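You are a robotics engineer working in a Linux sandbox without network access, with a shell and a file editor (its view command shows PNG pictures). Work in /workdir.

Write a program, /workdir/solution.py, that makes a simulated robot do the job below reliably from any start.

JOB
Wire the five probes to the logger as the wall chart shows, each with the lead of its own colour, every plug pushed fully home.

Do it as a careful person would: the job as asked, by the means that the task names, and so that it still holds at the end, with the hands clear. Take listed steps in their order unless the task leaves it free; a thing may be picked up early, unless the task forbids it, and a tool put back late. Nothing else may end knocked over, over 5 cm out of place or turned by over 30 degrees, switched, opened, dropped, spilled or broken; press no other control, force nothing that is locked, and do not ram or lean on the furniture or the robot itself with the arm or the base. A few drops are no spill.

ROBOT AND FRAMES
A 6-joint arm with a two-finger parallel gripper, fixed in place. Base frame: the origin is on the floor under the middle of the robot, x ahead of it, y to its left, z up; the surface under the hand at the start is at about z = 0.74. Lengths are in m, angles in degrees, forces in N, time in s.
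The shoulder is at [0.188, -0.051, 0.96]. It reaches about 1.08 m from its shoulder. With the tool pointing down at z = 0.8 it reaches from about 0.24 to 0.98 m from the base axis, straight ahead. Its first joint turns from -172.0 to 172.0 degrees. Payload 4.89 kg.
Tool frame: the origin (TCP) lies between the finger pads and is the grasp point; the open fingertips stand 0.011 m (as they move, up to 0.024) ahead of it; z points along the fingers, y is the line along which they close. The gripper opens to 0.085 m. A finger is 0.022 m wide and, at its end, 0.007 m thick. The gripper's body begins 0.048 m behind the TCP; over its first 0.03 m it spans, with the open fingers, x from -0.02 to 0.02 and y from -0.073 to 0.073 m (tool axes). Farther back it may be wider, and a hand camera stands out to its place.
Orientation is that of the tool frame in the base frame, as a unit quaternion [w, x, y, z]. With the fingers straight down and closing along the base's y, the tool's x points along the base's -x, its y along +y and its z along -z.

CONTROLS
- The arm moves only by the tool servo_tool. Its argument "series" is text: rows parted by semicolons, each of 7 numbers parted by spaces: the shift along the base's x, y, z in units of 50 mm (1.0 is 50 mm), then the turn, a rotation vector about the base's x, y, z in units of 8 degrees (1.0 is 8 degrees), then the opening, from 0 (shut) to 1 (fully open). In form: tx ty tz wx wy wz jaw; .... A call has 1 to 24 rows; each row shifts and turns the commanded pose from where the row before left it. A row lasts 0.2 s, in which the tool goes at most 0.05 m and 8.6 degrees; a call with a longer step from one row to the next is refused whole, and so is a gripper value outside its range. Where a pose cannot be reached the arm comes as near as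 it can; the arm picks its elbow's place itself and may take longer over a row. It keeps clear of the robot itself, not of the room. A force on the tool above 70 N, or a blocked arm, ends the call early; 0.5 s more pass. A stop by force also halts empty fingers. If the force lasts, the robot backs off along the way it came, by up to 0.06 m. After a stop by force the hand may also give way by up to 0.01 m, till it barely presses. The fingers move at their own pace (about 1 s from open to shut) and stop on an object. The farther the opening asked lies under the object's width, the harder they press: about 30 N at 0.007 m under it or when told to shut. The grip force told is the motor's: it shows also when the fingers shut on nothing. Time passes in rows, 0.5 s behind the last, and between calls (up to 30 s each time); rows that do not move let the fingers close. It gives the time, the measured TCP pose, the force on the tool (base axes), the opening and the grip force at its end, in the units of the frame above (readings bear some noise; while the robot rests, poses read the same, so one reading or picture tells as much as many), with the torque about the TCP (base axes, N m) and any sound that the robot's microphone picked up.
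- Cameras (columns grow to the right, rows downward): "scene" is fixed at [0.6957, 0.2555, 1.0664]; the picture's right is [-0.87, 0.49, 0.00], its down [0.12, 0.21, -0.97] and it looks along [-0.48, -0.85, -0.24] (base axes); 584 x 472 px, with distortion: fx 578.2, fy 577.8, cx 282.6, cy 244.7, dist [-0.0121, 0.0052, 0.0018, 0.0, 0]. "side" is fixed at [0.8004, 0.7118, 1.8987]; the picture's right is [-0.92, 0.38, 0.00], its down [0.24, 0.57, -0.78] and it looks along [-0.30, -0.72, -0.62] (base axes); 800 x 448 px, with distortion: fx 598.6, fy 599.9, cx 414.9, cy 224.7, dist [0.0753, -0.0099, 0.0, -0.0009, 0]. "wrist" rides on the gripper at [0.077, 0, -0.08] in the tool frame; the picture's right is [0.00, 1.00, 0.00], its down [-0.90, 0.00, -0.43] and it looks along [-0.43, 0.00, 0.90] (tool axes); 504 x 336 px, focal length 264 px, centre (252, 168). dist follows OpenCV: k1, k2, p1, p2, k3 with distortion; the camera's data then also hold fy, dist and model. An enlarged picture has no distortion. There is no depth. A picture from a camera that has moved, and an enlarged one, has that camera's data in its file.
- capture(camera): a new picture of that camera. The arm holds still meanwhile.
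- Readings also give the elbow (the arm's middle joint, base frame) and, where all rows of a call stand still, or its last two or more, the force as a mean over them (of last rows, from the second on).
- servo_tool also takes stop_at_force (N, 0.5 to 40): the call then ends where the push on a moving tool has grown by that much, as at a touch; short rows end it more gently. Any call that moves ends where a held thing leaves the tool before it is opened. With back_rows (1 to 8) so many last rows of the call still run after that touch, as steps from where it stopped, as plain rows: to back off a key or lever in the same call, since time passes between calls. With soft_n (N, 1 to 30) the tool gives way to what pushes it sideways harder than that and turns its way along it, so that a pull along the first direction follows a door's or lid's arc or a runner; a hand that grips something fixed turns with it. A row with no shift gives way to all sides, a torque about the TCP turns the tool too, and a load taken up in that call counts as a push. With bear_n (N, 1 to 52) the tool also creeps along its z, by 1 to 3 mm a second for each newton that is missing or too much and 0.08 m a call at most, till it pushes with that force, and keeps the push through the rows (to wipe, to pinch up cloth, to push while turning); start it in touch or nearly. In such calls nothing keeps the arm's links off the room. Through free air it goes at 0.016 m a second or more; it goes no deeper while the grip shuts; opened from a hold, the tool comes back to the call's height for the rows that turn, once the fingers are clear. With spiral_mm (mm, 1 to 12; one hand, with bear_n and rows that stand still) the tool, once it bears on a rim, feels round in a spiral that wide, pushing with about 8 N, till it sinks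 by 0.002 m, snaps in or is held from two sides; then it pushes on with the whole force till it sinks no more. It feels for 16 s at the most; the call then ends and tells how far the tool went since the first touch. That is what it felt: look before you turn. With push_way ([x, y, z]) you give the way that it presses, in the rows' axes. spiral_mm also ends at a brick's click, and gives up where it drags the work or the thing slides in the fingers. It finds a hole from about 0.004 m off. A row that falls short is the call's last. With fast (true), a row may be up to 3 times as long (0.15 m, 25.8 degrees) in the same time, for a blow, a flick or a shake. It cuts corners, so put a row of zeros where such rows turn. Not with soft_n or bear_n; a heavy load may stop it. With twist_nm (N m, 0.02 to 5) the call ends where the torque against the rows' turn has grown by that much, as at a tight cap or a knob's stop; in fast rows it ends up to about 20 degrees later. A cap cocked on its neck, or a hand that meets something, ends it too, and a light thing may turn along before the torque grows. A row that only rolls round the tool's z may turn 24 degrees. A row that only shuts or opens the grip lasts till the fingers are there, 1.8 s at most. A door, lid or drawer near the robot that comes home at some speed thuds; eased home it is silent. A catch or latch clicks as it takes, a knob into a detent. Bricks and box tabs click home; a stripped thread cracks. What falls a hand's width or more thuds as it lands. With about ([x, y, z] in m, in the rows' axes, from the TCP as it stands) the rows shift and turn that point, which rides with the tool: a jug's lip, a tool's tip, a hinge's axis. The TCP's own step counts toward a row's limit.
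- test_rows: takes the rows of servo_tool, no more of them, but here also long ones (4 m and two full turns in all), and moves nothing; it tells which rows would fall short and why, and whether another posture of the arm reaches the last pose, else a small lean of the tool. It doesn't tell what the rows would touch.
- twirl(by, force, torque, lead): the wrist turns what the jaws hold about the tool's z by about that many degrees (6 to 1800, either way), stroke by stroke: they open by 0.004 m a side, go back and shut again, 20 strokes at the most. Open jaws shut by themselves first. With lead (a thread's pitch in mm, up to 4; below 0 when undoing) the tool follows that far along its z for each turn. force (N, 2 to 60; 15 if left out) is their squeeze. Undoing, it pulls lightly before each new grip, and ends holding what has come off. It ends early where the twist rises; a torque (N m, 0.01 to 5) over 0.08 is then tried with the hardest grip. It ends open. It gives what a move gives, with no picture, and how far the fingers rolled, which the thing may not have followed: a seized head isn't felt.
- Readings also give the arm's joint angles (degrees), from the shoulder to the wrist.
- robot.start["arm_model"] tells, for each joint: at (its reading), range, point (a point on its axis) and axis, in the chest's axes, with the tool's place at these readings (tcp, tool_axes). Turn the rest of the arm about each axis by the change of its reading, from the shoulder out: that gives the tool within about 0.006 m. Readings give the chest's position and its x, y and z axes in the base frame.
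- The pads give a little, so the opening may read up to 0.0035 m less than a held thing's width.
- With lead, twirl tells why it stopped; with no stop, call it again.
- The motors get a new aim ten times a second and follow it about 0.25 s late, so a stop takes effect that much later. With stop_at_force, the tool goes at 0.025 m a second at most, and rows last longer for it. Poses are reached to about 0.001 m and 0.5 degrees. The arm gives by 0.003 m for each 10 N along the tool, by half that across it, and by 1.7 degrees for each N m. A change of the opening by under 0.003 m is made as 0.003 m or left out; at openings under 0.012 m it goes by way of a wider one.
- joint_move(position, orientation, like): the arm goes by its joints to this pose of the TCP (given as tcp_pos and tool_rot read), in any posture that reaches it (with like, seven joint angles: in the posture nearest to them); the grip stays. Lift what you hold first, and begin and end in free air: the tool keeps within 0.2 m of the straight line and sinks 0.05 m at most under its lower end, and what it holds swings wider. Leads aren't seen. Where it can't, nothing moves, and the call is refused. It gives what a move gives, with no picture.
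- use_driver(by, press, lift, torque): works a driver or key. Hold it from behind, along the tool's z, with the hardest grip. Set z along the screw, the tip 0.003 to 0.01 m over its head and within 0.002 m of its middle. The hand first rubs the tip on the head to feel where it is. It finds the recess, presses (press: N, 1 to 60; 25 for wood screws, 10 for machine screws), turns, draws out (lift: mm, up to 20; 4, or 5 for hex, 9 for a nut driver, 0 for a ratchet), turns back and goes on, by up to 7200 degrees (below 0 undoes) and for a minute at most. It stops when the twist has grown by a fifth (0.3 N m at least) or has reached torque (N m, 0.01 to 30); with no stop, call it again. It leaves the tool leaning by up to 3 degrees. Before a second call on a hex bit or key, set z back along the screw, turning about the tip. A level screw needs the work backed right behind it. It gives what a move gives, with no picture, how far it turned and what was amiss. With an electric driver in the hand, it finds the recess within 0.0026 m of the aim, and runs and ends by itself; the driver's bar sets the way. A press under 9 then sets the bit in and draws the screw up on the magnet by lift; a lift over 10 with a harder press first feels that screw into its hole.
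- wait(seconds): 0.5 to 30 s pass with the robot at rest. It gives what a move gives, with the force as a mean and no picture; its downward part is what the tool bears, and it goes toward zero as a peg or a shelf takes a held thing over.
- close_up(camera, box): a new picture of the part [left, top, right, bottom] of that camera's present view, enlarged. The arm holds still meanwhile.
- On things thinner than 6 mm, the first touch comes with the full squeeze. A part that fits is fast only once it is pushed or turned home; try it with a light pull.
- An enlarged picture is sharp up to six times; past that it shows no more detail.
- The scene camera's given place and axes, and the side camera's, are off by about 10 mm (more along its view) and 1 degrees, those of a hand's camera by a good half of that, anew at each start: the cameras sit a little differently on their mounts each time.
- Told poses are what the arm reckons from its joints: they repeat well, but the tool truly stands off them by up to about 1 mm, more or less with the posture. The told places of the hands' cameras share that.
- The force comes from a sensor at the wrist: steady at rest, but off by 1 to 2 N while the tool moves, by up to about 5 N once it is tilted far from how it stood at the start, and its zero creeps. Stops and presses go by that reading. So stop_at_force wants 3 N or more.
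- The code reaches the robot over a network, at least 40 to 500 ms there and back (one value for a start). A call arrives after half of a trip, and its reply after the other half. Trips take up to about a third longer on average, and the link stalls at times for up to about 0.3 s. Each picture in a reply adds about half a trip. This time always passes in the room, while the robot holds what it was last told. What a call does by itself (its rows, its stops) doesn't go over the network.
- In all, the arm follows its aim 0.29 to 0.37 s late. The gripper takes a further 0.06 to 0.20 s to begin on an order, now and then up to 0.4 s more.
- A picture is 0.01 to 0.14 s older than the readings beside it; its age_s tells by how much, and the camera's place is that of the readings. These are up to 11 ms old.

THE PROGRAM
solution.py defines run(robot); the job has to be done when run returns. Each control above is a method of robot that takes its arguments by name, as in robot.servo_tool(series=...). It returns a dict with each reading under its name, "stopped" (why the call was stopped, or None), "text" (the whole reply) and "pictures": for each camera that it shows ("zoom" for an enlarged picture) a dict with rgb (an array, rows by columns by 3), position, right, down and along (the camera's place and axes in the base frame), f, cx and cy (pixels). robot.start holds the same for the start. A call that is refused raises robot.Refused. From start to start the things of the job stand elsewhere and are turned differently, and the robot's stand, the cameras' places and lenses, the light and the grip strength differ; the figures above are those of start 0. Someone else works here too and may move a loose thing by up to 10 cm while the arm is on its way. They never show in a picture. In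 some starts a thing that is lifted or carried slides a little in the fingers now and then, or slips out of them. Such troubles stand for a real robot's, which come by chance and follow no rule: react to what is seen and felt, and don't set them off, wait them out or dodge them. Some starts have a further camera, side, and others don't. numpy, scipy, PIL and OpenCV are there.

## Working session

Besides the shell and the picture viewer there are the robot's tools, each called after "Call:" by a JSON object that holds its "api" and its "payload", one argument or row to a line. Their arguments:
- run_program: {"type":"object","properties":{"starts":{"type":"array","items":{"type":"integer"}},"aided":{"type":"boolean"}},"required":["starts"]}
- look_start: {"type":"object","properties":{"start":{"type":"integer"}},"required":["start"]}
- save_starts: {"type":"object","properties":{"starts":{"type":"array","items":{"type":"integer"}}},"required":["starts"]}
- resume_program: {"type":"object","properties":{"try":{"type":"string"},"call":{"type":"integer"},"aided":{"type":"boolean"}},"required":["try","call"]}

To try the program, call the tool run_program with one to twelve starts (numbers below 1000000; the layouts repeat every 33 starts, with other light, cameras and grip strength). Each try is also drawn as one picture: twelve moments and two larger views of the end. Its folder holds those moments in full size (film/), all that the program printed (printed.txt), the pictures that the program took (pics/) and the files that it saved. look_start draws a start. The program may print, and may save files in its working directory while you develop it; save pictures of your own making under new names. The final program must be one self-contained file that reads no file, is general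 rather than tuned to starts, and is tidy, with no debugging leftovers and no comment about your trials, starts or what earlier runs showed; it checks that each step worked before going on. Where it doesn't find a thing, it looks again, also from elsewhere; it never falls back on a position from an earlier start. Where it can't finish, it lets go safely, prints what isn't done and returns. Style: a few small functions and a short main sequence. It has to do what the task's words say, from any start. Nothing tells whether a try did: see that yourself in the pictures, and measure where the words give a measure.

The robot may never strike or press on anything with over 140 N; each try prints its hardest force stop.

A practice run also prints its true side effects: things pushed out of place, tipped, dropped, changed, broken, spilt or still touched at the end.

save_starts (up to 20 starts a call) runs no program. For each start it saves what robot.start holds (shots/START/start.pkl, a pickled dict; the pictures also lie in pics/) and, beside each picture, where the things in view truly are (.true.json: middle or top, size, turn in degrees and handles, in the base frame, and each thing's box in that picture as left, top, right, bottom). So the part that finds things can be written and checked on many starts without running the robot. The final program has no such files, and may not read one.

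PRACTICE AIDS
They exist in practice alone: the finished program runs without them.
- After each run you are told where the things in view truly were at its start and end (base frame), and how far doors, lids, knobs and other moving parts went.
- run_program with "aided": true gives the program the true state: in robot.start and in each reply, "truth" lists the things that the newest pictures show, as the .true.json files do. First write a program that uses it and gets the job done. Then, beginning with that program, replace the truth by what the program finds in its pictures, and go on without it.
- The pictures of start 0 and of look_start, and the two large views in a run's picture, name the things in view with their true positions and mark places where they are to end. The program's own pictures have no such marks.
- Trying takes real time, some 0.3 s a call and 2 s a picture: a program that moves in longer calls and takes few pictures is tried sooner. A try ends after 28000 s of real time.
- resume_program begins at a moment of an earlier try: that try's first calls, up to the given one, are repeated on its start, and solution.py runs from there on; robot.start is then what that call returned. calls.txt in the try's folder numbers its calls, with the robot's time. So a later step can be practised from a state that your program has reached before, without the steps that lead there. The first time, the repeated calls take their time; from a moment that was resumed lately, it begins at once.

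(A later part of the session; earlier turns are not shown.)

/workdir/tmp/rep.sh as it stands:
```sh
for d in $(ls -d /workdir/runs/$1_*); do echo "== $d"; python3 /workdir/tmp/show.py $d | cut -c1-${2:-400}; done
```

```bash
cd /workdir; cat src/d_survey.py src/e_chart.py
```

```text
def find_probes(arm):
    """The rough middle of the probes' sockets and the heading into them, confirmed by the wrist camera."""
    guesses = sorted((find_probe_row(View(p)) for p in arm.robot.start["pictures"].values()), key=lambda g: -g[2])
    sweep = [(arm.hub * [1, 1, 0] + 0.62 * way(h) + UP * (TABLE + 0.085), h) for h in (-45, -75, -15, 15, 45)]
    for middle, heading in [g[:2] for g in guesses if g[2] > 0.45] + sweep:
        ahead = way(heading)
        arm.move(arm.at + ahead * np.clip((middle - arm.at) @ ahead - 0.2, 0, 0.15))
        arm.aim(middle, heading, 12, 0.36)
        middle, heading, score = find_probe_row(arm.look())
        if score > 0.7:
            return middle * [1, 1, 0] - 0.025 * way(heading) + UP * (TABLE + PROBE_HOLE), wrap(heading)
    raise Failure("the probes were not found")


def dark_discs(view, middle, right, wide, high, res=0.0002):
    """Pixels of the things that look like a socket's hole on an upright face, best first."""
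    face = grid(middle, right, -UP, np.arange(-wide, wide, res), np.arange(-high, high, res))
    half = round(0.0044 / res)
    disc = (np.hypot(*np.mgrid[-half:half + 1, -half:half + 1]) * res > 0.0022).astype(np.float32)
    match = cv2.matchTemplate(view.sample(face).max(2).astype(np.float32), disc, cv2.TM_CCOEFF_NORMED)
    peaks = np.argwhere(((match == ndimage.maximum_filter(match, half)) & (match > 0.75))[1:-1, 1:-1]) + 1
    found = []
    for row, col in sorted(peaks, key=lambda p: -match[tuple(p)]):
        down, across = (0.5 * (a - c) / (a - 2 * b + c - 1e-9) for a, b, c in (match[row - 1:row + 2, col], match[row, col - 1:col + 2]))
        found.append(view.project(face[row + half, col + half] + res * (across * right - down * UP)))
    return np.reshape(found, (-1, 2))


def socket_row(middle, heading):
    return middle + np.arange(-2, 3)[:, None] * PITCH * way(heading - 90)


def match_row(view, guess, heading):
    """The middle and heading of the row of five holes near guess, or None."""
    spots = view.meet(dark_discs(view, guess, way(heading - 90), 0.19, 0.035, 0.0004), guess, UP)
    best, most = None, 3.0
    for a, b in itertools.permutations(spots, 2):
        gaps, across = round(np.linalg.norm(b - a) / PITCH), heading_of(b - a) + 90
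        if gaps in (3, 4) and abs(wrap(across - heading)) < 8:
            for first in range(5 - gaps):
                middle = (a + b) / 2 + (2 - first - gaps / 2) * PITCH * way(across - 90)
                misses = np.linalg.norm(socket_row(middle, across)[:, None] - spots, axis=2).min(1)
                count = np.clip(1.5 - misses / 0.004, 0, 1).sum() - 3 * np.linalg.norm(middle - guess)
                if count > most:
                    best, most = (middle, across), count
    return best


def survey_row(arm, guesses, heading):
    """Finds a row of sockets near one of the guesses and takes pictures of it from several sides."""
    for guess in guesses:
        arm.aim(guess, heading, 30, 0.26)
        first = arm.look([84, 56, 420, 280])
        row = match_row(first, guess, heading)
        if row:
            pictures = [first.picture]
            for turn, tilt, distance, below in ((30, 20, 0.22, 5), (0, 0, 0.2, 22), (-30, 20, 0.22, 5)):
                arm.aim(row[0], row[1] + turn, tilt, distance, below)
                top = round(84 + 264 * np.tan(np.radians(below)) * 0.75)
                pictures.append(arm.look([126, top, 378, top + 168]).picture)
            return np.append(*row), pictures
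    raise Failure("a row of sockets was not found")


def adjust(rows, pictures):
    """Fits both rows of sockets and the wrist camera's mount to the holes in all the pictures."""
    def holes(x, k):
        return socket_row(x[4 * k:4 * k + 3], x[4 * k + 3])

    def errors(x):
        views = {(k, i): View(p, x[8:]) for k in (0, 1) for i, p in enumerate(pictures[k])}
        misses = [(views[k, i].project(holes(x, k)[j]) - pixel) * 0.22 / views[k, i].f for k, i, j, pixel in seen]
        return np.append(np.array(misses) / 0.0002, x[8:] / ([0.006] * 3 + [0.01] * 3))

    x = np.concatenate([*rows, np.zeros(6)])
    for window in (0.016, 0.009, 0.007):
        seen = [(k, i, j, pixel) for k in (0, 1) for i, p in enumerate(pictures[k]) for j, hole in enumerate(holes(x, k))
                for pixel in dark_discs(View(p, x[8:]), hole, way(x[4 * k + 3] - 90), window, window)[:1]]
        fit = least_squares(errors, x, loss="soft_l1", x_scale="jac")
        x = fit.x
    good = np.sum(np.abs(fit.fun[:-6]).reshape(-1, 2).max(1) < 3)
    return holes(x, 0), holes(x, 1), x[8:], good


def survey(arm):
    """The bench's frame and its ten sockets; calibrates the wrist camera on the way."""
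    for _ in range(3):
        middle, heading = find_probes(arm)
        probes, probe_pictures = survey_row(arm, [middle], heading)
        beside = probes[:3] + UP * (PORT_HOLE - PROBE_HOLE)
        ports, port_pictures = survey_row(arm, [beside + t * way(probes[3] - 90) for t in (0.29, 0.38, -0.29)], probes[3])
        probes, ports, mount, good = adjust([probes, ports], [probe_pictures, port_pictures])
        if good >= 22:
            arm.mount = mount
            return Bench(probes, ports)
    raise Failure("the sockets could not be measured")


class Bench:
    """Places by how far they lie right of the middle probe, behind the sockets' faces and above the table."""

    def __init__(self, probes, ports):
        self.probes, self.ports = probes, ports
        self.heading = heading_of(probes[4] - probes[0] + ports[4] - ports[0]) + 90
        self.origin = probes[2] * [1, 1, 0] + TABLE * UP
        self.right, self.ahead = way(self.heading - 90), way(self.heading)
        self.axes = np.array([self.right, self.ahead, UP])
        self.sockets = []

    def place(self, *local):
        return self.origin + np.array(local) @ self.axes

    def local(self, point):
        return (point - self.origin) @ self.axes.T

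    def margin(self, point):
        """How far a point lies inside the edges of the free part of the table."""
        right, ahead, _ = self.local(point)
        return min(ahead - FRONT, right - LEFT, RIGHT - right)

    def gap(self, points):
        """The least distance from the points to the devices, the wall and the plugs that are in."""
        logger = self.local(self.ports[2])[0]
        boxes = [((-0.125, 0, 0), (0.125, 0.08, 0.09)), ((logger - 0.118, 0, 0), (logger + 0.118, 0.08, 0.067)), ((-9, WALL, 0), (9, 9, 9))]
        boxes += [(self.local(s.at) - (0.007, 0.04, 0.007), self.local(s.at) + (0.007, 0, 0.007)) for s in self.sockets if s.filled]
        local = self.local(points)
        return min(np.linalg.norm(local - np.clip(local, low, high), axis=-1).min() for low, high in boxes)

    def hides(self, point, eye):
        """Whether a device or a plug that is in stands between the eye and a point."""
        return self.gap(np.linspace(point, eye, 150)) < 0.001


def read_digit(view, bench, start, res=0.0003):
    """The digit that ends the text in the box right of start, or None if it is unclear."""
    box = view.sample(grid(start, bench.right, -UP, np.arange(0.004, 0.1, res), np.arange(-0.012, 0.012, res)))
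    grey = cv2.GaussianBlur(box.mean(2), (0, 0), 1)
    paper, ink = np.percentile(grey, [75, 4])
    labels, _ = ndimage.label(grey < (paper + ink) / 2)
    glyphs = [(rows, cols) for rows, cols in ndimage.find_objects(labels)
              if 0.01 < (rows.stop - rows.start) * res < 0.02 and (cols.stop - cols.start) * res > 0.006]
    if not glyphs:
        return None
    glyph = cv2.resize(paper - grey[max(glyphs, key=lambda g: g[1].start)], (24, 32), interpolation=cv2.INTER_AREA)
    likeness = {}
    for digit, stroke in DIGITS.items():
        drawn = cv2.polylines(np.zeros((32, 24)), [np.int32(np.reshape(stroke, (-1, 2)) * (1.9, 2.7) + 2.5)], False, 1, 5)
        likeness[digit] = np.corrcoef(cv2.GaussianBlur(drawn, (0, 0), 1.5).ravel(), glyph.ravel())[0, 1]
    second, best = sorted(likeness, key=likeness.get)[-2:]
    return best if likeness[best] > max(0.6, likeness[second] + 0.08) else None


def chart_lines(view, bench, res=0.001):
    """Where each coloured line of the chart ends on the right."""
    wall = grid(bench.place(0, WALL, 0), bench.right, UP, np.arange(-0.25, 0.55, res), np.arange(0.55, 0.11, -res))
    ab = chroma(view.rgb)
    ends = {}
    for colour in CHROMA:
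        labels, _ = ndimage.label(view.sample(wall, colour_share(ab, colour, np.median(ab, (0, 1)))) > 0.3, np.ones((3, 3)))
        rows, cols = np.nonzero(labels == np.bincount(labels.ravel(), labels.ravel() > 0).argmax())
        if 0.15 < np.ptp(cols) * res < 0.5:
            ends[colour] = wall[round(rows[cols > cols.max() - 15].mean()), cols.max()]
    return ends


def read_chart(arm, bench):
    """The logger's port for each colour; white takes the one that the coloured lines leave."""
    for across, turn, distance in ((0.15, -15, 0.4), (0.18, -5, 0.38), (0.12, -25, 0.46), (0.15, -15, 0.5)):
        arm.aim(bench.place(across, WALL, 0.29), bench.heading + turn, 48, distance, -7)
        view, ports = arm.look([84, 0, 420, 224]), {}
        wide = View(dict(view.picture, f=view.f / 1.5, cx=252, cy=168), arm.mount)
        for colour, end in chart_lines(view, bench).items():
            col, row = np.clip(wide.project(end + 0.05 * bench.right), (48, 32), (456, 304)).round()
            ports[colour] = read_digit(arm.look([col - 48, row - 32, col + 48, row + 32]), bench, end)
        left = set(DIGITS) - set(ports.values())
        if len(left) == 1:
            return dict(ports, white=left.pop())
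    raise Failure("the chart could not be read")
```

```bash
cd /workdir; cat src/f_plugs.py
```

```text
Piece = namedtuple("Piece", "colour width at heading score crossed", defaults=(1, 0))


def bare_wood(flat, res):
    """The table as it would look with nothing on it."""
    coarse = cv2.medianBlur(cv2.resize(flat, None, fx=res / 0.003, fy=res / 0.003, interpolation=cv2.INTER_AREA), 21)
    ab = chroma(coarse)
    warmth = ab[..., 0] - ab[..., 1]
    usual = np.median(ab[warmth >= np.percentile(warmth, 30)], 0)
    other = (np.linalg.norm(ab - usual, axis=2) > 0.17) | (coarse.max(2) < 0.35 * np.median(coarse.max(2)))
    nearest = ndimage.distance_transform_edt(ndimage.binary_dilation(other, iterations=2), return_distances=False, return_indices=True)
    return cv2.resize(coarse[tuple(nearest)], flat.shape[1::-1])


class Plan:
    """A picture laid flat on the table, as maps of the leads' colours, of black and of all that is not wood."""

    def __init__(self, view, bench, rights, aheads, res):
        self.view, self.bench, self.res, self.corner = view, bench, res, np.array([rights[0], aheads[0]])
        self.ground = grid(bench.place(0, 0, BODY / 2), bench.right, bench.ahead, np.arange(*rights, res), np.arange(*aheads, res))
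        flat = view.sample(self.ground)
        seen = view.sample(self.ground, np.ones(view.rgb.shape[:2], np.float32)) > 0.99
        flat[~seen] = np.median(flat[seen], 0) if seen.any() else 0
        wood = bare_wood(flat, res)
        ab, light = chroma(flat) - chroma(wood), np.log((flat + 8.0) / (wood + 8.0))
        self.black = ramp((flat.max(2) + 8.0) / (wood.max(2) + 8.0), 0.65, 0.4)
        self.colours = {c: ramp(toward(ab, tint), 0.35, 0.75) for c, tint in ON_WOOD.items()}
        self.colours["blue"] *= 1 - self.black
        self.colours["white"] = ramp(np.linalg.norm(ab - ON_WOOD["white"], axis=2), 0.22, 0.12) * ramp(light[..., 2], 0.15, 0.45)
        strength = np.linalg.norm(ab, axis=2) + 1e-6
        self.clutter = np.maximum(ramp(strength, 0.13, 0.23), self.colours["white"])
        self.cables = {c: self.clutter * ramp(ab @ unit(tint) / strength, 0.8, 0.9) for c, tint in ON_WOOD.items()}
        self.cables["blue"] *= ramp(light[..., 0], -0.3, -0.5)
        self.cables["white"] = self.colours["white"]

    def mean(self, image, poses, *boxes):
        """Means of image over boxes (back, front, left, right) in the frames of poses (right, ahead, angle)."""
        spots = np.concatenate([np.mgrid[a:b:round((b - a) / 0.0015) * 1j + 1j, c:d:round((d - c) / 0.0015) * 1j + 1j].reshape(2, -1)
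                                for a, b, c, d in boxes], 1)
        at = (poses[:, :1] + 1j * poses[:, 1:2] + np.exp(1j * poses[:, 2:]) * (spots[0] + 1j * spots[1]) - complex(*self.corner)) / self.res
        return cv2.remap(image, at.real.astype(np.float32), at.imag.astype(np.float32), cv2.INTER_LINEAR).mean(1)

    def likeness(self, colour, poses):
        """How much there is of a coloured body with bare flanks and a black boot behind it."""
        share = self.colours[colour]
        body = self.mean(share, poses, (-0.0135, 0.0135, -0.006, 0.006))
        flanks = self.mean(share, poses, (-0.014, 0.014, 0.0075, 0.0105), (-0.014, 0.014, -0.0105, -0.0075),
                           (0.015, 0.021, -0.006, 0.006), (-0.021, -0.015, -0.006, 0.006))
        boot = self.mean(self.black, poses, (-0.022, -0.016, -0.002, 0.002))
        bare = 1 - self.mean(self.black, poses, (-0.024, -0.017, 0.007, 0.01), (-0.024, -0.017, -0.01, -0.007))
        return (body - 0.8 * flanks) * (0.4 + 0.6 * boot * (0.5 + 0.5 * bare))

    def fit(self, colour, spot):
        """The plug that best explains the maps around spot."""
        offsets = np.mgrid[-0.009:0.009:7j, -0.009:0.009:7j, 0:2 * np.pi:37j].reshape(3, -1).T
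        pose = np.append(spot, 0)
        for scale in (1, 0.4, 0.15, 0.06):
            scores = self.likeness(colour, pose + offsets)
            pose = (pose + offsets)[np.argsort(-scores)[:3 if scale < 1 else 1]].mean(0)
            offsets = np.mgrid[-0.003:0.003:7j, -0.003:0.003:7j, -0.2:0.2:9j].reshape(3, -1).T * scale
        return self.piece(colour, BODY, pose, scores.max())

    def piece(self, colour, width, pose, score):
        crossed = max(self.mean(self.clutter, pose[None], (-0.022, 0.028, side - 0.004, side + 0.004))[0] for side in (-0.014, 0.014))
        return Piece(colour, width, self.bench.place(*pose[:2], width / 2), wrap(np.degrees(pose[2]) + self.bench.heading - 90), score, crossed)

    def spots(self, image, size):
        """Where a map stands out from its surroundings at that size."""
        fine, wide = (cv2.GaussianBlur(image, (0, 0), k * size / self.res) for k in (0.3, 0.92))
        peaks = np.argwhere((fine - wide == ndimage.maximum_filter(fine - wide, round(1.15 * size / self.res))) & (fine - wide > 0.27))
        return [self.corner + peak[::-1] * self.res for peak in peaks if not self.bench.hides(self.ground[tuple(peak)], self.view.eye)]

    def plugs(self, colour):
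        return distinct([plug for plug in (self.fit(colour, spot) for spot in self.spots(self.colours[colour], BODY)) if plug.score > 0.36])

    def stretches(self, colour):
        """Straight pieces of a lead's cable with bare table on both sides."""
        found = []
        for spot in self.spots(self.cables[colour], 0.006):
            poses = np.array([(*spot, angle) for angle in np.radians(np.arange(0, 180, 5))])
            scores = (self.mean(self.cables[colour], poses, (-0.018, 0.018, -0.0008, 0.0008))
                      - 3 * self.mean(self.clutter, poses, (-0.014, 0.014, 0.006, 0.014), (-0.014, 0.014, -0.014, -0.006)))
            found += [self.piece(colour, CABLE, poses[scores.argmax()] + (0, 0, turn), scores.max()) for turn in (0, np.pi)]
        return [piece for piece in found if piece.score > 0.45]


def distinct(plugs):
    """The best of each group of finds that are the same plug, best first."""
    kept = []
    for plug in sorted(plugs, key=lambda p: -p.score):
        if all(np.linalg.norm(plug.at - other.at) > 0.014 for other in kept):
            kept.append(plug)
    return kept
```

```bash
cd /workdir; cat src/g_handle.py src/h_work.py; cat dev_dbg.py
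```

```text
Grasp = namedtuple("Grasp", "piece at heading tilt opening")


def grasp_of(arm, piece, tilt=0):
    """A grasp of a plug's body, or of a cable, by its sides."""
    heading = arm.unwound(piece.at, piece.heading, 172)
    tips = piece.at + (tilt / 7000 - 0.004) * way(heading) + (0.008 * np.sin(np.radians(tilt)) - 0.002) * UP
    return Grasp(piece, tips - FINGERTIP * attitude(heading, tilt)[:, 2], heading, tilt, piece.width + 0.011)


def has_room(bench, grasp, least):
    """Whether the hand and its camera can come down to a grasp."""
    hand = [(x * wide, y * (span + grasp.opening / 2), FINGERTIP - up)
            for up, wide, span in HAND for x in (-1, 0, 1) for y in np.linspace(-1, 1, 9)]
    hand += list(CAMERA + list(itertools.product((-0.018, 0.018), repeat=3)))
    hand = grasp.at + hand @ attitude(grasp.heading, grasp.tilt).T
    return all(bench.gap(hand + up * UP) > least for up in (0, 0.02, 0.04, 0.06))


def reachable(arm, grasp):
    return all(arm.reaches(at, grasp.heading, grasp.tilt) for at in (grasp.at, level(grasp.at, TRAVEL)))


def first_grasp(arm, bench, pieces, least):
    grasps = (grasp_of(arm, piece, tilt) for piece in pieces for tilt in (0, 10, 20, 30))
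    return next((grasp for grasp in grasps if has_room(bench, grasp, least) and reachable(arm, grasp)), None)


def nearest(pieces, point):
    return sorted(pieces, key=lambda piece: np.linalg.norm((piece.at - point)[:2]))


def look_closer(arm, bench, pieces):
    """Goes above the first piece that can be grasped and gives the grasp as it is seen from there, or None."""
    grasp = first_grasp(arm, bench, pieces, 0.007)
    dbg('PICK', grasp and show(bench, grasp.piece), grasp and grasp.tilt)
    if not grasp:
        return None
    arm.opening, piece = OPENING, grasp.piece
    arm.move(level(grasp.at, TRAVEL), grasp.heading, grasp.tilt)
    right, ahead, _ = bench.local(piece.at)
    plan = Plan(arm.look(), bench, (right - 0.09, right + 0.09), (ahead - 0.09, ahead + 0.09), 0.0005)
    seen, within = (plan.plugs(piece.colour), 0.025) if piece.width == BODY else (plan.stretches(piece.colour), 0.05)
    same = [p for p in nearest(seen, piece.at) if np.linalg.norm(p.at - piece.at) < within and abs(wrap(p.heading - piece.heading)) < 40]
    dbg('  closer', [show(bench, p) for p in same[:1]])
    return first_grasp(arm, bench, same, 0.003)


def take(arm, grasp):
    """Comes down, grips and tells whether the fingers hold something of the right width."""
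    arm.opening = grasp.opening
    arm.move(level(grasp.at, max(arm.at[2] - TABLE, TRAVEL)), grasp.heading, grasp.tilt)
    if arm.creep(grasp.at + 0.012 * UP):
        arm.settle(grasp.at, grasp.heading, grasp.tilt)
    if np.linalg.norm(arm.at - grasp.at) < 0.006:
        arm.grip(0)
        dbg('  grip', round(arm.reply['time_s']), arm.width, arm.force, round((arm.at - grasp.at)[2] * 1000, 1))
        if abs(arm.width - grasp.piece.width) < (0.0007 if grasp.piece.width == BODY else 0.003):
            arm.held = arm.width
            return True
    let_go(arm, grasp.opening)
    return False


def let_go(arm, opening=OPENING):
    arm.grip(opening)
    arm.creep(arm.at + 0.02 * UP, force=15)
    arm.rise()


def bare_spots(bench, plans, goal):
    """Places on the table for a plug, those that are bare and near goal first."""
    spots = []
    for plan in plans:
        poses = np.mgrid[plan.corner[0] + 0.07:plan.corner[0] + 0.38:0.02, -0.24:-0.11:0.02, 0:1].reshape(3, -1).T
        litter = plan.mean(plan.clutter, poses, (-0.045, 0.045, -0.045, 0.045), (-0.025, 0.025, -0.025, 0.025))
        spots += [(bench.place(*pose), share) for pose, share in zip(poses, litter) if -0.22 < pose[0] < 0.4]
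    return [at for at, share in sorted(spots, key=lambda spot: np.linalg.norm((spot[0] - goal)[:2]) + 1.5 * spot[1])]


def set_down(arm, bench, plans, grasp, tail=np.zeros(3)):
    """Lifts what is held till the plug that lies at tail from it is free, and lays that plug on a bare place."""
    low, high = (grasp.at - grasp.piece.at)[2] + grasp.piece.width / 2 + 0.001, 0.06 + 1.2 * np.linalg.norm(tail)
    ends = [grasp._replace(at=level(spot - tail, low), heading=arm.heading) for spot in bare_spots(bench, plans, arm.at + tail)]
    ends = [end for end in ends if has_room(bench, end, 0.015) and bench.margin(end.at) > 0.04]
    end = next((end.at for end in ends[:30:2] if reachable(arm, end)), level(grasp.at, low))
    dbg('  set down', bench.local(end), bench.axes @ tail)
    for to in (level(0.85 * arm.at + 0.15 * end, max(high, arm.at[2] - TABLE)), level(end + tail / 2, high), end + 0.03 * UP):
        arm.creep(to, tilt=grasp.tilt, force=5)
    arm.creep(level(arm.at, low), step=0.005, force=5)
    let_go(arm, grasp.opening)


def hoist(arm, bench, plans, socket):
    """Lifts the held plug till its whole lead hangs free of the others, and lays the far plug on a bare place."""
    goal = bench.place(min(bench.local(socket.at)[0] + 0.34, 0.33), -0.22, 0)
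    tops = [level(spot + 0.06 * bench.ahead, HOIST) for spot in bare_spots(bench, plans, goal) if np.linalg.norm(spot - socket.at) < 0.43]
    top = next((at for at in tops[:30:2] if arm.reaches(at, bench.heading, -25)), tops[0])
    dbg('  hoist', bench.local(top - 0.06 * bench.ahead))
    right, ahead, _ = bench.local(arm.at)
    route = [(bench.place(right, np.clip(-0.1, ahead - 0.02, ahead + 0.02), 0.15), None, None),
             (bench.place(np.clip(right, 0, 0.3), -0.14, HOIST), bench.heading, -25), (top, None, None), (top - 0.1 * UP, None, None)]
    if arm.follow(route, force=5):
        right = bench.local(top)[0]
        arm.move(bench.place(right - 0.27, -0.14, 0.38), bench.heading, -12, step=0.03)
        arm.move(bench.place(max(right - 0.42, -0.2), -0.13, 0.15), bench.heading, 0, step=0.03)
        arm.move(level(socket.at - 0.08 * bench.ahead, TRAVEL), step=0.03)


def carry(arm, bench, grasp, before):
    """Brings the held plug round the devices to a place before its socket; False if it snags or slips out."""
    above = level(before - 0.035 * bench.ahead, 0.11)
    route = [(above, bench.heading, grasp.tilt), (before, bench.heading, grasp.tilt)]
    if arm.at[2] < TABLE + 0.1:
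        right, ahead, _ = bench.local(0.75 * arm.at + 0.25 * above)
        route = [(arm.at + 0.03 * UP, None, None), (bench.place(right, np.clip(ahead, -0.15, -0.09), 0.11), None, None)] + route
    return arm.follow(route, force=6) and np.linalg.norm(arm.at - before) < 0.005


def push_home(arm, bench):
    """Pushes the held plug on, lets go and tells whether it snapped in."""
    arm.creep(arm.at + 0.026 * bench.ahead, step=0.0015, force=40)
    snapped = "snap" in arm.reply.get("heard", "")
    dbg('  push', snapped, round(bench.local(arm.at)[1] * 1000, 1), bench.axes @ arm.force, round(arm.tilt, 1))
    for _ in range(6):
        if arm.force @ bench.ahead < -6:
            arm.move(arm.at - 0.003 * bench.ahead)
    let_go(arm)
    return snapped


def reseat(arm, bench, socket, out):
    """Grips a plug in its socket by the boot and pushes on its shoulders; False if there is none."""
    boot = Piece(socket.colour, BOOT, socket.at - (LENGTH + max(out, 0) + 0.009) * bench.ahead, bench.heading)
    if not take(arm, grasp_of(arm, boot)):
        return False
    push_home(arm, bench)
    return True


def unplug(arm, bench, socket):
    """Draws a plug out of its socket; gives the grasp, or None."""
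    grasp = grasp_of(arm, Piece(socket.colour, BODY, socket.at - LENGTH / 2 * bench.ahead, bench.heading))
    if not take(arm, grasp):
        return None
    drawn = arm.creep(arm.at - 0.035 * bench.ahead, step=0.003, force=40) and arm.holds()
    dbg('  unplug', drawn, arm.force, arm.reply.get('heard'))
    if not drawn:
        let_go(arm)
        return None
    socket.filled = False
    return grasp


def insert(arm, bench, grasp, socket):
    """Carries the held plug to its socket, feels for the hole and pushes; False if the pin did not go in."""
    tip = attitude(grasp.heading, grasp.tilt).T @ (grasp.piece.at + (LENGTH / 2 + PIN) * way(grasp.heading) - grasp.at)
    mouth = socket.at - attitude(bench.heading, grasp.tilt) @ tip
    if not carry(arm, bench, grasp, mouth - 0.008 * bench.ahead):
        return False
    arm.settle(mouth - 0.004 * bench.ahead, bench.heading, grasp.tilt)
    arm.rows([STILL] * 3, bear_n=12, spiral_mm=6, push_way=bench.ahead.tolist())
    depth = (arm.at + arm.axes @ tip - socket.at) @ bench.ahead
    dbg('  spiral', bench.axes @ (arm.at + arm.axes @ tip - socket.at) * 1000, (arm.reply['stopped'] or '')[17:60], arm.reply.get('heard'))
    if depth < 0.005 or not arm.holds():
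        arm.creep(arm.at - 0.025 * bench.ahead, step=0.005, force=20)
        return False
    socket.filled = push_home(arm, bench) or reseat(arm, bench, socket, 0.003)
    return True


def stands_out(view, bench, socket, res=0.0002):
    """How far a socket's plug stands out from home, by where its black boot begins; None if none is seen."""
    outs = np.arange(-0.009, 0.02, res)
    strip = view.sample(grid(socket.at + 0.004 * UP - LENGTH * bench.ahead, bench.right, -bench.ahead, (-0.001, 0, 0.001), outs))
    light = np.log(strip.max(2).mean(1) + 8)
    drop = np.convolve(light, np.repeat((-0.04, 0.04), 25), "valid")
    dbg('  out', socket.name, round(outs[25 + drop.argmax()] * 1000, 1), round(drop.max(), 2))
    return outs[25 + drop.argmax()] if drop.max() > 0.4 else None


def inspect(arm, bench):
    """The filled sockets whose plugs are not seen fully home, with how far they stand out."""
    doubtful = {}
    for row in (bench.probes, bench.ports):
        arm.rise()
        arm.opening = WIDE
        arm.aim(row[2] - LENGTH * bench.ahead, bench.heading, -15, 0.24)
        view = arm.look([126, 84, 378, 252])
        for socket in bench.sockets:
            if socket.filled and np.linalg.norm(socket.at - row[2]) < 2.5 * PITCH:
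                out = stands_out(view, bench, socket)
                if out is None or abs(out) > 0.0015:
                    doubtful[socket] = out or 0.0
    return doubtful


class Socket:
    def __init__(self, colour, name, at):
        self.colour, self.name, self.at, self.filled, self.pushes = colour, name, at, False, 0


class Lead:
    """A lead's two sockets, its failed tries in a row and how often it has been laid out anew."""

    def __init__(self, colour, bench, port):
        self.colour, self.misses, self.freed = colour, 0, 0
        self.sockets = [Socket(colour, f"the {colour} probe", bench.probes[COLOURS.index(colour)]),
                        Socket(colour, f"port {port}", bench.ports[port - 1])]

    def empty(self):
        return [socket for socket in self.sockets if not socket.filled]


def scan(arm, bench, shift):
    """Plans of the whole table; shift picks other viewpoints."""
    arm.rise()
    arm.opening = WIDE
    aside, ahead = ((0, -0.125), (-0.07, -0.07), (0.05, -0.17))[shift % 3]
    stops, plans = [-0.17 + aside, 0.13 + aside, 0.43 + aside], []
    for across in stops if bench.local(arm.at)[0] < stops[1] else stops[::-1]:
        arm.move(bench.place(across, ahead, 0.3), bench.heading, -12)
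        plans.append(Plan(arm.look(), bench, (across - 0.22, across + 0.22), (FRONT - 0.03, WALL - 0.02), 0.001))
    return plans


def loose_plugs(bench, plans, lead):
    """A lead's plugs that lie on the table, the one that lies freer first."""
    plugs = distinct([plug for plan in plans for plug in plan.plugs(lead.colour) if lead.colour != "white" or bench.margin(plug.at) > 0.01])
    return sorted(plugs[:len(lead.empty())], key=lambda plug: plug.crossed - plug.score - 2 * min(bench.gap(plug.at), 0.1))


def haul(arm, bench, plans, lead, plugs):
    """Pinches a lead's cable near a plug that cannot be grasped, or is not seen, and lays that end elsewhere."""
    cable = [piece for plan in plans for piece in plan.stretches(lead.colour) if bench.margin(piece.at) > 0]
    if plugs:
        plug = plugs[lead.freed % len(plugs)]
        cable = nearest(cable, plug.at - 0.055 * way(plug.heading))
    else:
        cable = nearest(cable, next((s for s in lead.sockets if s.filled), lead.sockets[0]).at)[::-1]
    skip = lead.freed // 2 * 6 % max(len(cable), 1)
    grasp = look_closer(arm, bench, cable[skip:] + cable[:skip])
    if grasp and take(arm, grasp):
        tail = plug.at - grasp.piece.at if plugs else 0.1 * unit(grasp.at - bench.origin)
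        set_down(arm, bench, plans, grasp, tail * [1, 1, 0])


def plug_in(arm, bench, plans, lead, grasp):
    """Puts the held plug into the lead's next socket, or else lays it down; tells whether it went in."""
    socket = lead.empty()[0]
    if len(lead.empty()) == 2:
        hoist(arm, bench, plans, socket)
    if not insert(arm, bench, grasp, socket):
        if arm.width > CABLE / 2:
            set_down(arm, bench, plans, grasp)
        else:
            let_go(arm)
    return socket.filled


def lay_anew(arm, bench, plans, lead, plugs):
    """Frees a lead's loose end: by hoisting the lead again by the plug that is in, or by its cable."""
    filled = [socket for socket in lead.sockets if socket.filled]
    grasp = unplug(arm, bench, filled[0]) if filled and lead.freed % 2 == 0 else None
    if grasp:
        plug_in(arm, bench, plans, lead, grasp)
    else:
        haul(arm, bench, plans, lead, plugs)
    lead.misses, lead.freed = 0, lead.freed + 1


def wire_one(arm, bench, leads):
    """Looks the table over and plugs in, or at least frees, one plug; leads that lie before the devices come first."""
    plans = scan(arm, bench, sum(lead.misses for lead in leads))
    plugs = {lead: loose_plugs(bench, plans, lead) for lead in leads}
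    dbg('SCAN', round(arm.reply['time_s']), [show(bench, p) for c in plugs for p in plugs[c]])
    middle = bench.place(0.1, -0.05, 0)
    lead = min(leads, key=lambda lead: len(lead.empty()) + 2 * (lead.freed // 4) + max([0] + [np.linalg.norm(p.at - middle) for p in plugs[lead]]))
    on_top = lead.freed or len(lead.empty()) == 1
    grasps = (look_closer(arm, bench, [plug]) for plug in plugs[lead][::-1 if lead.misses else 1] if lead.misses < 2)
    grasp = next((grasp for grasp in grasps if grasp and (on_top or grasp.piece.crossed < 0.08)), None)
    if grasp and take(arm, grasp) and plug_in(arm, bench, plans, lead, grasp):
        lead.misses = 0
    elif grasp or not (lead.misses or len(plugs[lead]) == 2):
        lead.misses += 1
    else:
        lay_anew(arm, bench, plans, lead, plugs[lead])


def wire_all(arm, bench, leads):
    """Fills the sockets and checks them; gives those that are not right."""
    for _ in range(CYCLES):
        if any(lead.empty() for lead in leads):
            wire_one(arm, bench, [lead for lead in leads if lead.empty()])
            continue
        doubtful = inspect(arm, bench)
        if all(socket.pushes == 2 for socket in doubtful):
            return list(doubtful)
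        for socket, out in doubtful.items():
            if socket.pushes < 2:
                socket.filled = reseat(arm, bench, socket, out)
                socket.pushes += socket.filled
    return [socket for lead in leads for socket in lead.empty()] + list(inspect(arm, bench))


def run(robot):
    arm = Arm(robot)
    arm.unfold()
    bench = survey(arm)
    dev_bench(arm, bench)
    leads = [Lead(colour, bench, port) for colour, port in read_chart(arm, bench).items()]
    bench.sockets = [socket for lead in leads for socket in lead.sockets]
    undone = wire_all(arm, bench, leads)
    print("Not done: " + ", ".join(socket.name for socket in undone) if undone else "All ten plugs are home.")


np.set_printoptions(precision=4, suppress=True, linewidth=220, legacy='1.25')
DEV = {}
def dbg(*a):
    with open('dbg.txt', 'a') as f:
        print(*a, file=f)
def show(bench, p):
    t, n, _ = bench.local(p.at)
    return f"{p.colour[0]}{'~' * (p.width < 0.01)}({t:.3f} {n:.3f} {wrap(p.heading - bench.heading):.0f} s{p.score:.2f}" + (f" c{p.crossed:.2f})" if p.crossed > 0.005 else ")")
def dev_bench(arm, bench):
    import pickle
    DEV['bench'] = bench
    pickle.dump(dict(probes=bench.probes, ports=bench.ports, mount=arm.mount), open('bench.pkl', 'wb'))
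def dev_look(arm, tag):
    if 'truth' not in arm.robot.start:
        return
    r = arm.robot.close_up(camera='wrist', box=[189, 168, 315, 294])
    ps = [t for t in r['truth'] if 'plug' in t['name']]
    if ps:
        t = min(ps, key=lambda t: np.linalg.norm(t['centre'] - arm.at - arm.axes @ [0, 0, 0.02]))
        dbg('  hand', tag, (arm.axes.T @ (t['centre'] - arm.at) * 1000).round(1), t.get('tilt'), round(arm.tilt))
def dev_snap(arm):
    if 'truth' in arm.robot.start:
        arm.robot.capture(camera='scene')
```

```bash
cd /workdir; ls runs | tail -20; sh tmp/rep.sh 028 200 | head -300; nproc; free -g
```

```text
018_start0
018_start13
018_start21
018_start7
019_start13
020_start7
021_start7
022_start7
023_start13
024_start0
024_start21
024_start5
024_start7
025_start0
026_start0
027_start0
027_start21
028_start33
028_start40
028_start46
== /workdir/runs/028_start33
== /workdir/runs/028_start40
0 SCAN 35  | PICK None None | PICK None None | PICK w~(0.020 -0.068 85 s0.81) 10 | closer [w~(0.022 -0.066 85 s0.79)] | grip 51 0.0036 [0.6 2.3 10.4] 0.9 | set down [0.042 -0.122 0.024] [-0.102 0.002 
2 SCAN 175  | PICK w(0.298 -0.256 -92 s0.83 c0.01) 0 | closer [w(0.297 -0.256 -91 s0.83 c0.03)] | grip 191 0.0177 [0.1 0. -0.2] -0.5
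5 SCAN 346  | PICK y(0.269 -0.203 -57 s0.69 c0.37) 0 | closer [y(0.268 -0.202 -54 s0.73 c0.32)] | grip 360 0.0184 [5.3 6. 13.5] 1.2 | !move 364 None [-0.003 -0.001 -0.007] [-0.1 -0.1 -0.2]
6 SCAN 373  | PICK y(0.268 -0.201 -54 s0.72 c0.44) 0 | closer [y(0.269 -0.203 -59 s0.70 c0.41)] | grip 388 0.0177 [7.5 5. 13.2] 1.2 | !move 392 None [-0.003 -0.001 -0.007] [-0.4 -0.1 -0.1]
7 SCAN 401  | grip 417 0.0133 [-0.6 -0.7 0.] 0.5 | unplug True [0. -0.2 0.] pop | hoist [0.29 -0.24 0.58] | spiral [-0.1 10.1 0.4] sank None | push True -10.4 [0.6 -4.9 2.4] -4.7
11 SCAN 691  | PICK r(0.431 -0.100 -70 s0.70) 0 | closer [r(0.432 -0.101 -72 s0.94)] | grip 708 0.0133 [-0.3 -0.8 0.3] -0.1 | hoist [0.24 -0.24 0.58] | !move 732 None [-0.000 -0.001 -0.009] [-0.5 -0.4
13 SCAN 823  | PICK g(0.568 -0.190 -154 s0.87) 0 | closer [g(0.567 -0.190 -155 s0.94)] | grip 839 0.0133 [-0.2 -0.5 0.] 0.6 | hoist [0.32 -0.24 0.58] | !move 866 None [-0.001 -0.004 -0.011] [-0.9 -0.3
OK 1:w 3:w 4:y 8:y 9:b 10:b 12:r 14:g
outs 10 0.0 0.6 0.88 []
All ten plugs are home.
== /workdir/runs/028_start46
0 SCAN 42  | PICK y(0.079 -0.235 119 s0.92) 0 | closer [y(0.079 -0.237 119 s0.96)] | grip 58 0.0131 [-0.1 0.2 0.1] 0.1 | hoist [0.28 -0.24 0.58] | !move 89 None [0.144 0.098 -0.004] [-0.8 0.6 -0.6] | 
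1 SCAN 137  | PICK None None
2 SCAN 147  | PICK None None | grip 166 0.0131 [-1.7 -0.5 0.4] 0.3 | unplug True [-0.5 -0.8 0.] pop | hoist [0.35 -0.14 0.58] | !move 199 None [0.181 0.256 -0.001] [-1.3 0.5 -0.4] | !move 202 None [0.
3 SCAN 236  | PICK y(0.075 -0.284 63 s0.47 c0.53) 0 | closer [y(0.073 -0.283 64 s0.73 c0.59)] | !move 250 r3F [0.000 -0.000 0.007] [-0.9 -0.1 3.]
4 SCAN 264  | PICK None None | PICK y~(-0.051 -0.076 15 s1.00) 0 | closer [y~(-0.045 -0.080 5 s1.00)] | grip 282 0.0025 [-1.9 -1.3 5.] 0.4 | set down [-0.069 -0.166 0.024] [-0.020 0.046 0.] | !move 28
5 SCAN 304  | PICK y(0.075 -0.284 65 s0.42 c0.58) 0 | closer [y(0.075 -0.284 65 s0.69 c0.71)] | !move 318 r3F [0.000 -0.000 0.007] [0.1 -0.4 2.9]
6 SCAN 332  | PICK None None | grip 350 0.0131 [-3.2 -2.2 0.7] 0.8 | unplug True [-0.4 -1.1 0.1] pop | hoist [0.33 -0.14 0.58] | !move 383 None [0.169 0.243 -0.001] [-1.3 0.6 -0.8] | !move 386 None [0
7 SCAN 422  | PICK y(0.063 -0.277 46 s0.42 c0.58) 0 | closer [y(0.063 -0.278 46 s0.59 c0.63)] | !move 436 r3F [0.000 -0.001 0.008] [-0.8 -0.5 2.9]
8 SCAN 449  | PICK y~(-0.078 -0.234 165 s1.00) 0 | closer [y~(-0.077 -0.235 165 s1.00)] | !move 468 r3F [0.000 -0.000 0.000] [-1.1 -0.8 0.5] | grip 470 0.0025 [-1.1 -1. 0.3] 0.7 | set down [-0.158 -0.
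9 SCAN 508  | PICK w(0.053 -0.095 -29 s0.88 c0.03) 0 | closer [w(0.055 -0.095 -33 s0.95 c0.02)] | grip 526 0.0127 [-1.2 -0.8 0.7] 0.1 | hoist [0.34 -0.22 0.58] | !move 556 None [0.202 0.176 -0.002] [-
10 SCAN 630  | PICK w(0.184 -0.204 -76 s0.94 c0.32) 0 | closer [w(0.186 -0.203 -75 s0.88 c0.42)] | !move 644 r3F [0.000 0.000 0.008] [-1.5 -0.8 1.6]
11 SCAN 657  | PICK w(0.185 -0.205 -78 s0.93 c0.41) 0 | closer [w(0.186 -0.203 -75 s0.89 c0.43)] | !move 671 r3F [-0.000 -0.000 0.008] [-0.8 0. 1.3]
12 SCAN 685  | grip 701 0.0131 [-2.8 -1.6 0.1] -0.3 | unplug True [-0.3 -1.1 -0.1] pop | hoist [0.33 -0.22 0.58] | !move 730 None [0.001 0.000 -0.008] [-1. -0.2 -0.9] | !move 732 None [0.168 0.142 -0.
13 SCAN 779  | PICK w(0.248 -0.177 -106 s0.94 c0.23) 0 | closer [w(0.249 -0.177 -108 s0.92 c0.24)] | !move 794 r3F [0.000 -0.000 0.008] [-0.4 -1.1 0.3]
14 SCAN 808  | PICK w(0.249 -0.178 -106 s0.94 c0.22) 0 | closer [w(0.249 -0.178 -107 s0.92 c0.22)] | !move 823 r3F [0.000 -0.001 0.008] [-1.1 -0.7 1.]
15 SCAN 837  | PICK w~(0.122 -0.195 -60 s0.51 c0.35) 0 | closer [w~(0.112 -0.201 -60 s0.61 c0.15)] | !move 852 r3F [-0.000 -0.000 0.004] [0.4 -1.4 1.3] | grip 853 0.0032 [-1.7 -0.8 2.5] 4.3 | set down
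17 SCAN 948  | PICK r(0.171 -0.186 -102 s0.81 c0.12) 0 | closer [r(0.172 -0.186 -102 s0.91 c0.11)] | PICK r(0.229 -0.156 -82 s0.85 c0.17) 0 | closer [r(0.230 -0.155 -81 s0.96 c0.16)] | PICK r~(0.148 -
18 SCAN 983  | PICK r(0.229 -0.156 -84 s0.85 c0.14) 0 | closer [r(0.230 -0.155 -82 s0.96 c0.12)] | grip 999 0.0127 [-0.8 -1.1 0.1] -0.1 | hoist [0.3 -0.16 0.58] | !move 1025 None [0.000 0.000 -0.061] 
20 SCAN 1124  | PICK g(0.270 -0.212 -83 s0.88) 0 | closer [g(0.272 -0.211 -81 s0.94)] | grip 1141 0.0131 [-1.3 -1.4 0.6] -0.2 | hoist [0.34 -0.22 0.58] | !move 1167 None [-0.006 0.007 -0.077] [-1. 0.2
22 SCAN 1271  | PICK b(-0.177 -0.145 175 s0.85) 0 | closer [b(-0.176 -0.148 175 s0.97)] | grip 1290 0.0127 [-0.4 -1.4 0.5] -0.1 | hoist [0.32 -0.22 0.58] | !move 1325 None [0.177 0.157 -0.001] [-1.4 -
OK 16:w 19:r 21:g 23:b
outs 9 -0.8 0.2 0.86 []
Not done: port 4
2
               total        used        free      shared  buff/cache   available
Mem:               3           0           3           0           0           3
Swap:              0           0           0Traceback (most recent call last):
  File "/workdir/tmp/show.py", line 4, in <module>
    for l in open(d+'/dbg.txt'):
             ~~~~^^^^^^^^^^^^^^
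FileNotFoundError: [Errno 2] No such file or directory: '/workdir/runs/028_start33/dbg.txt'
```

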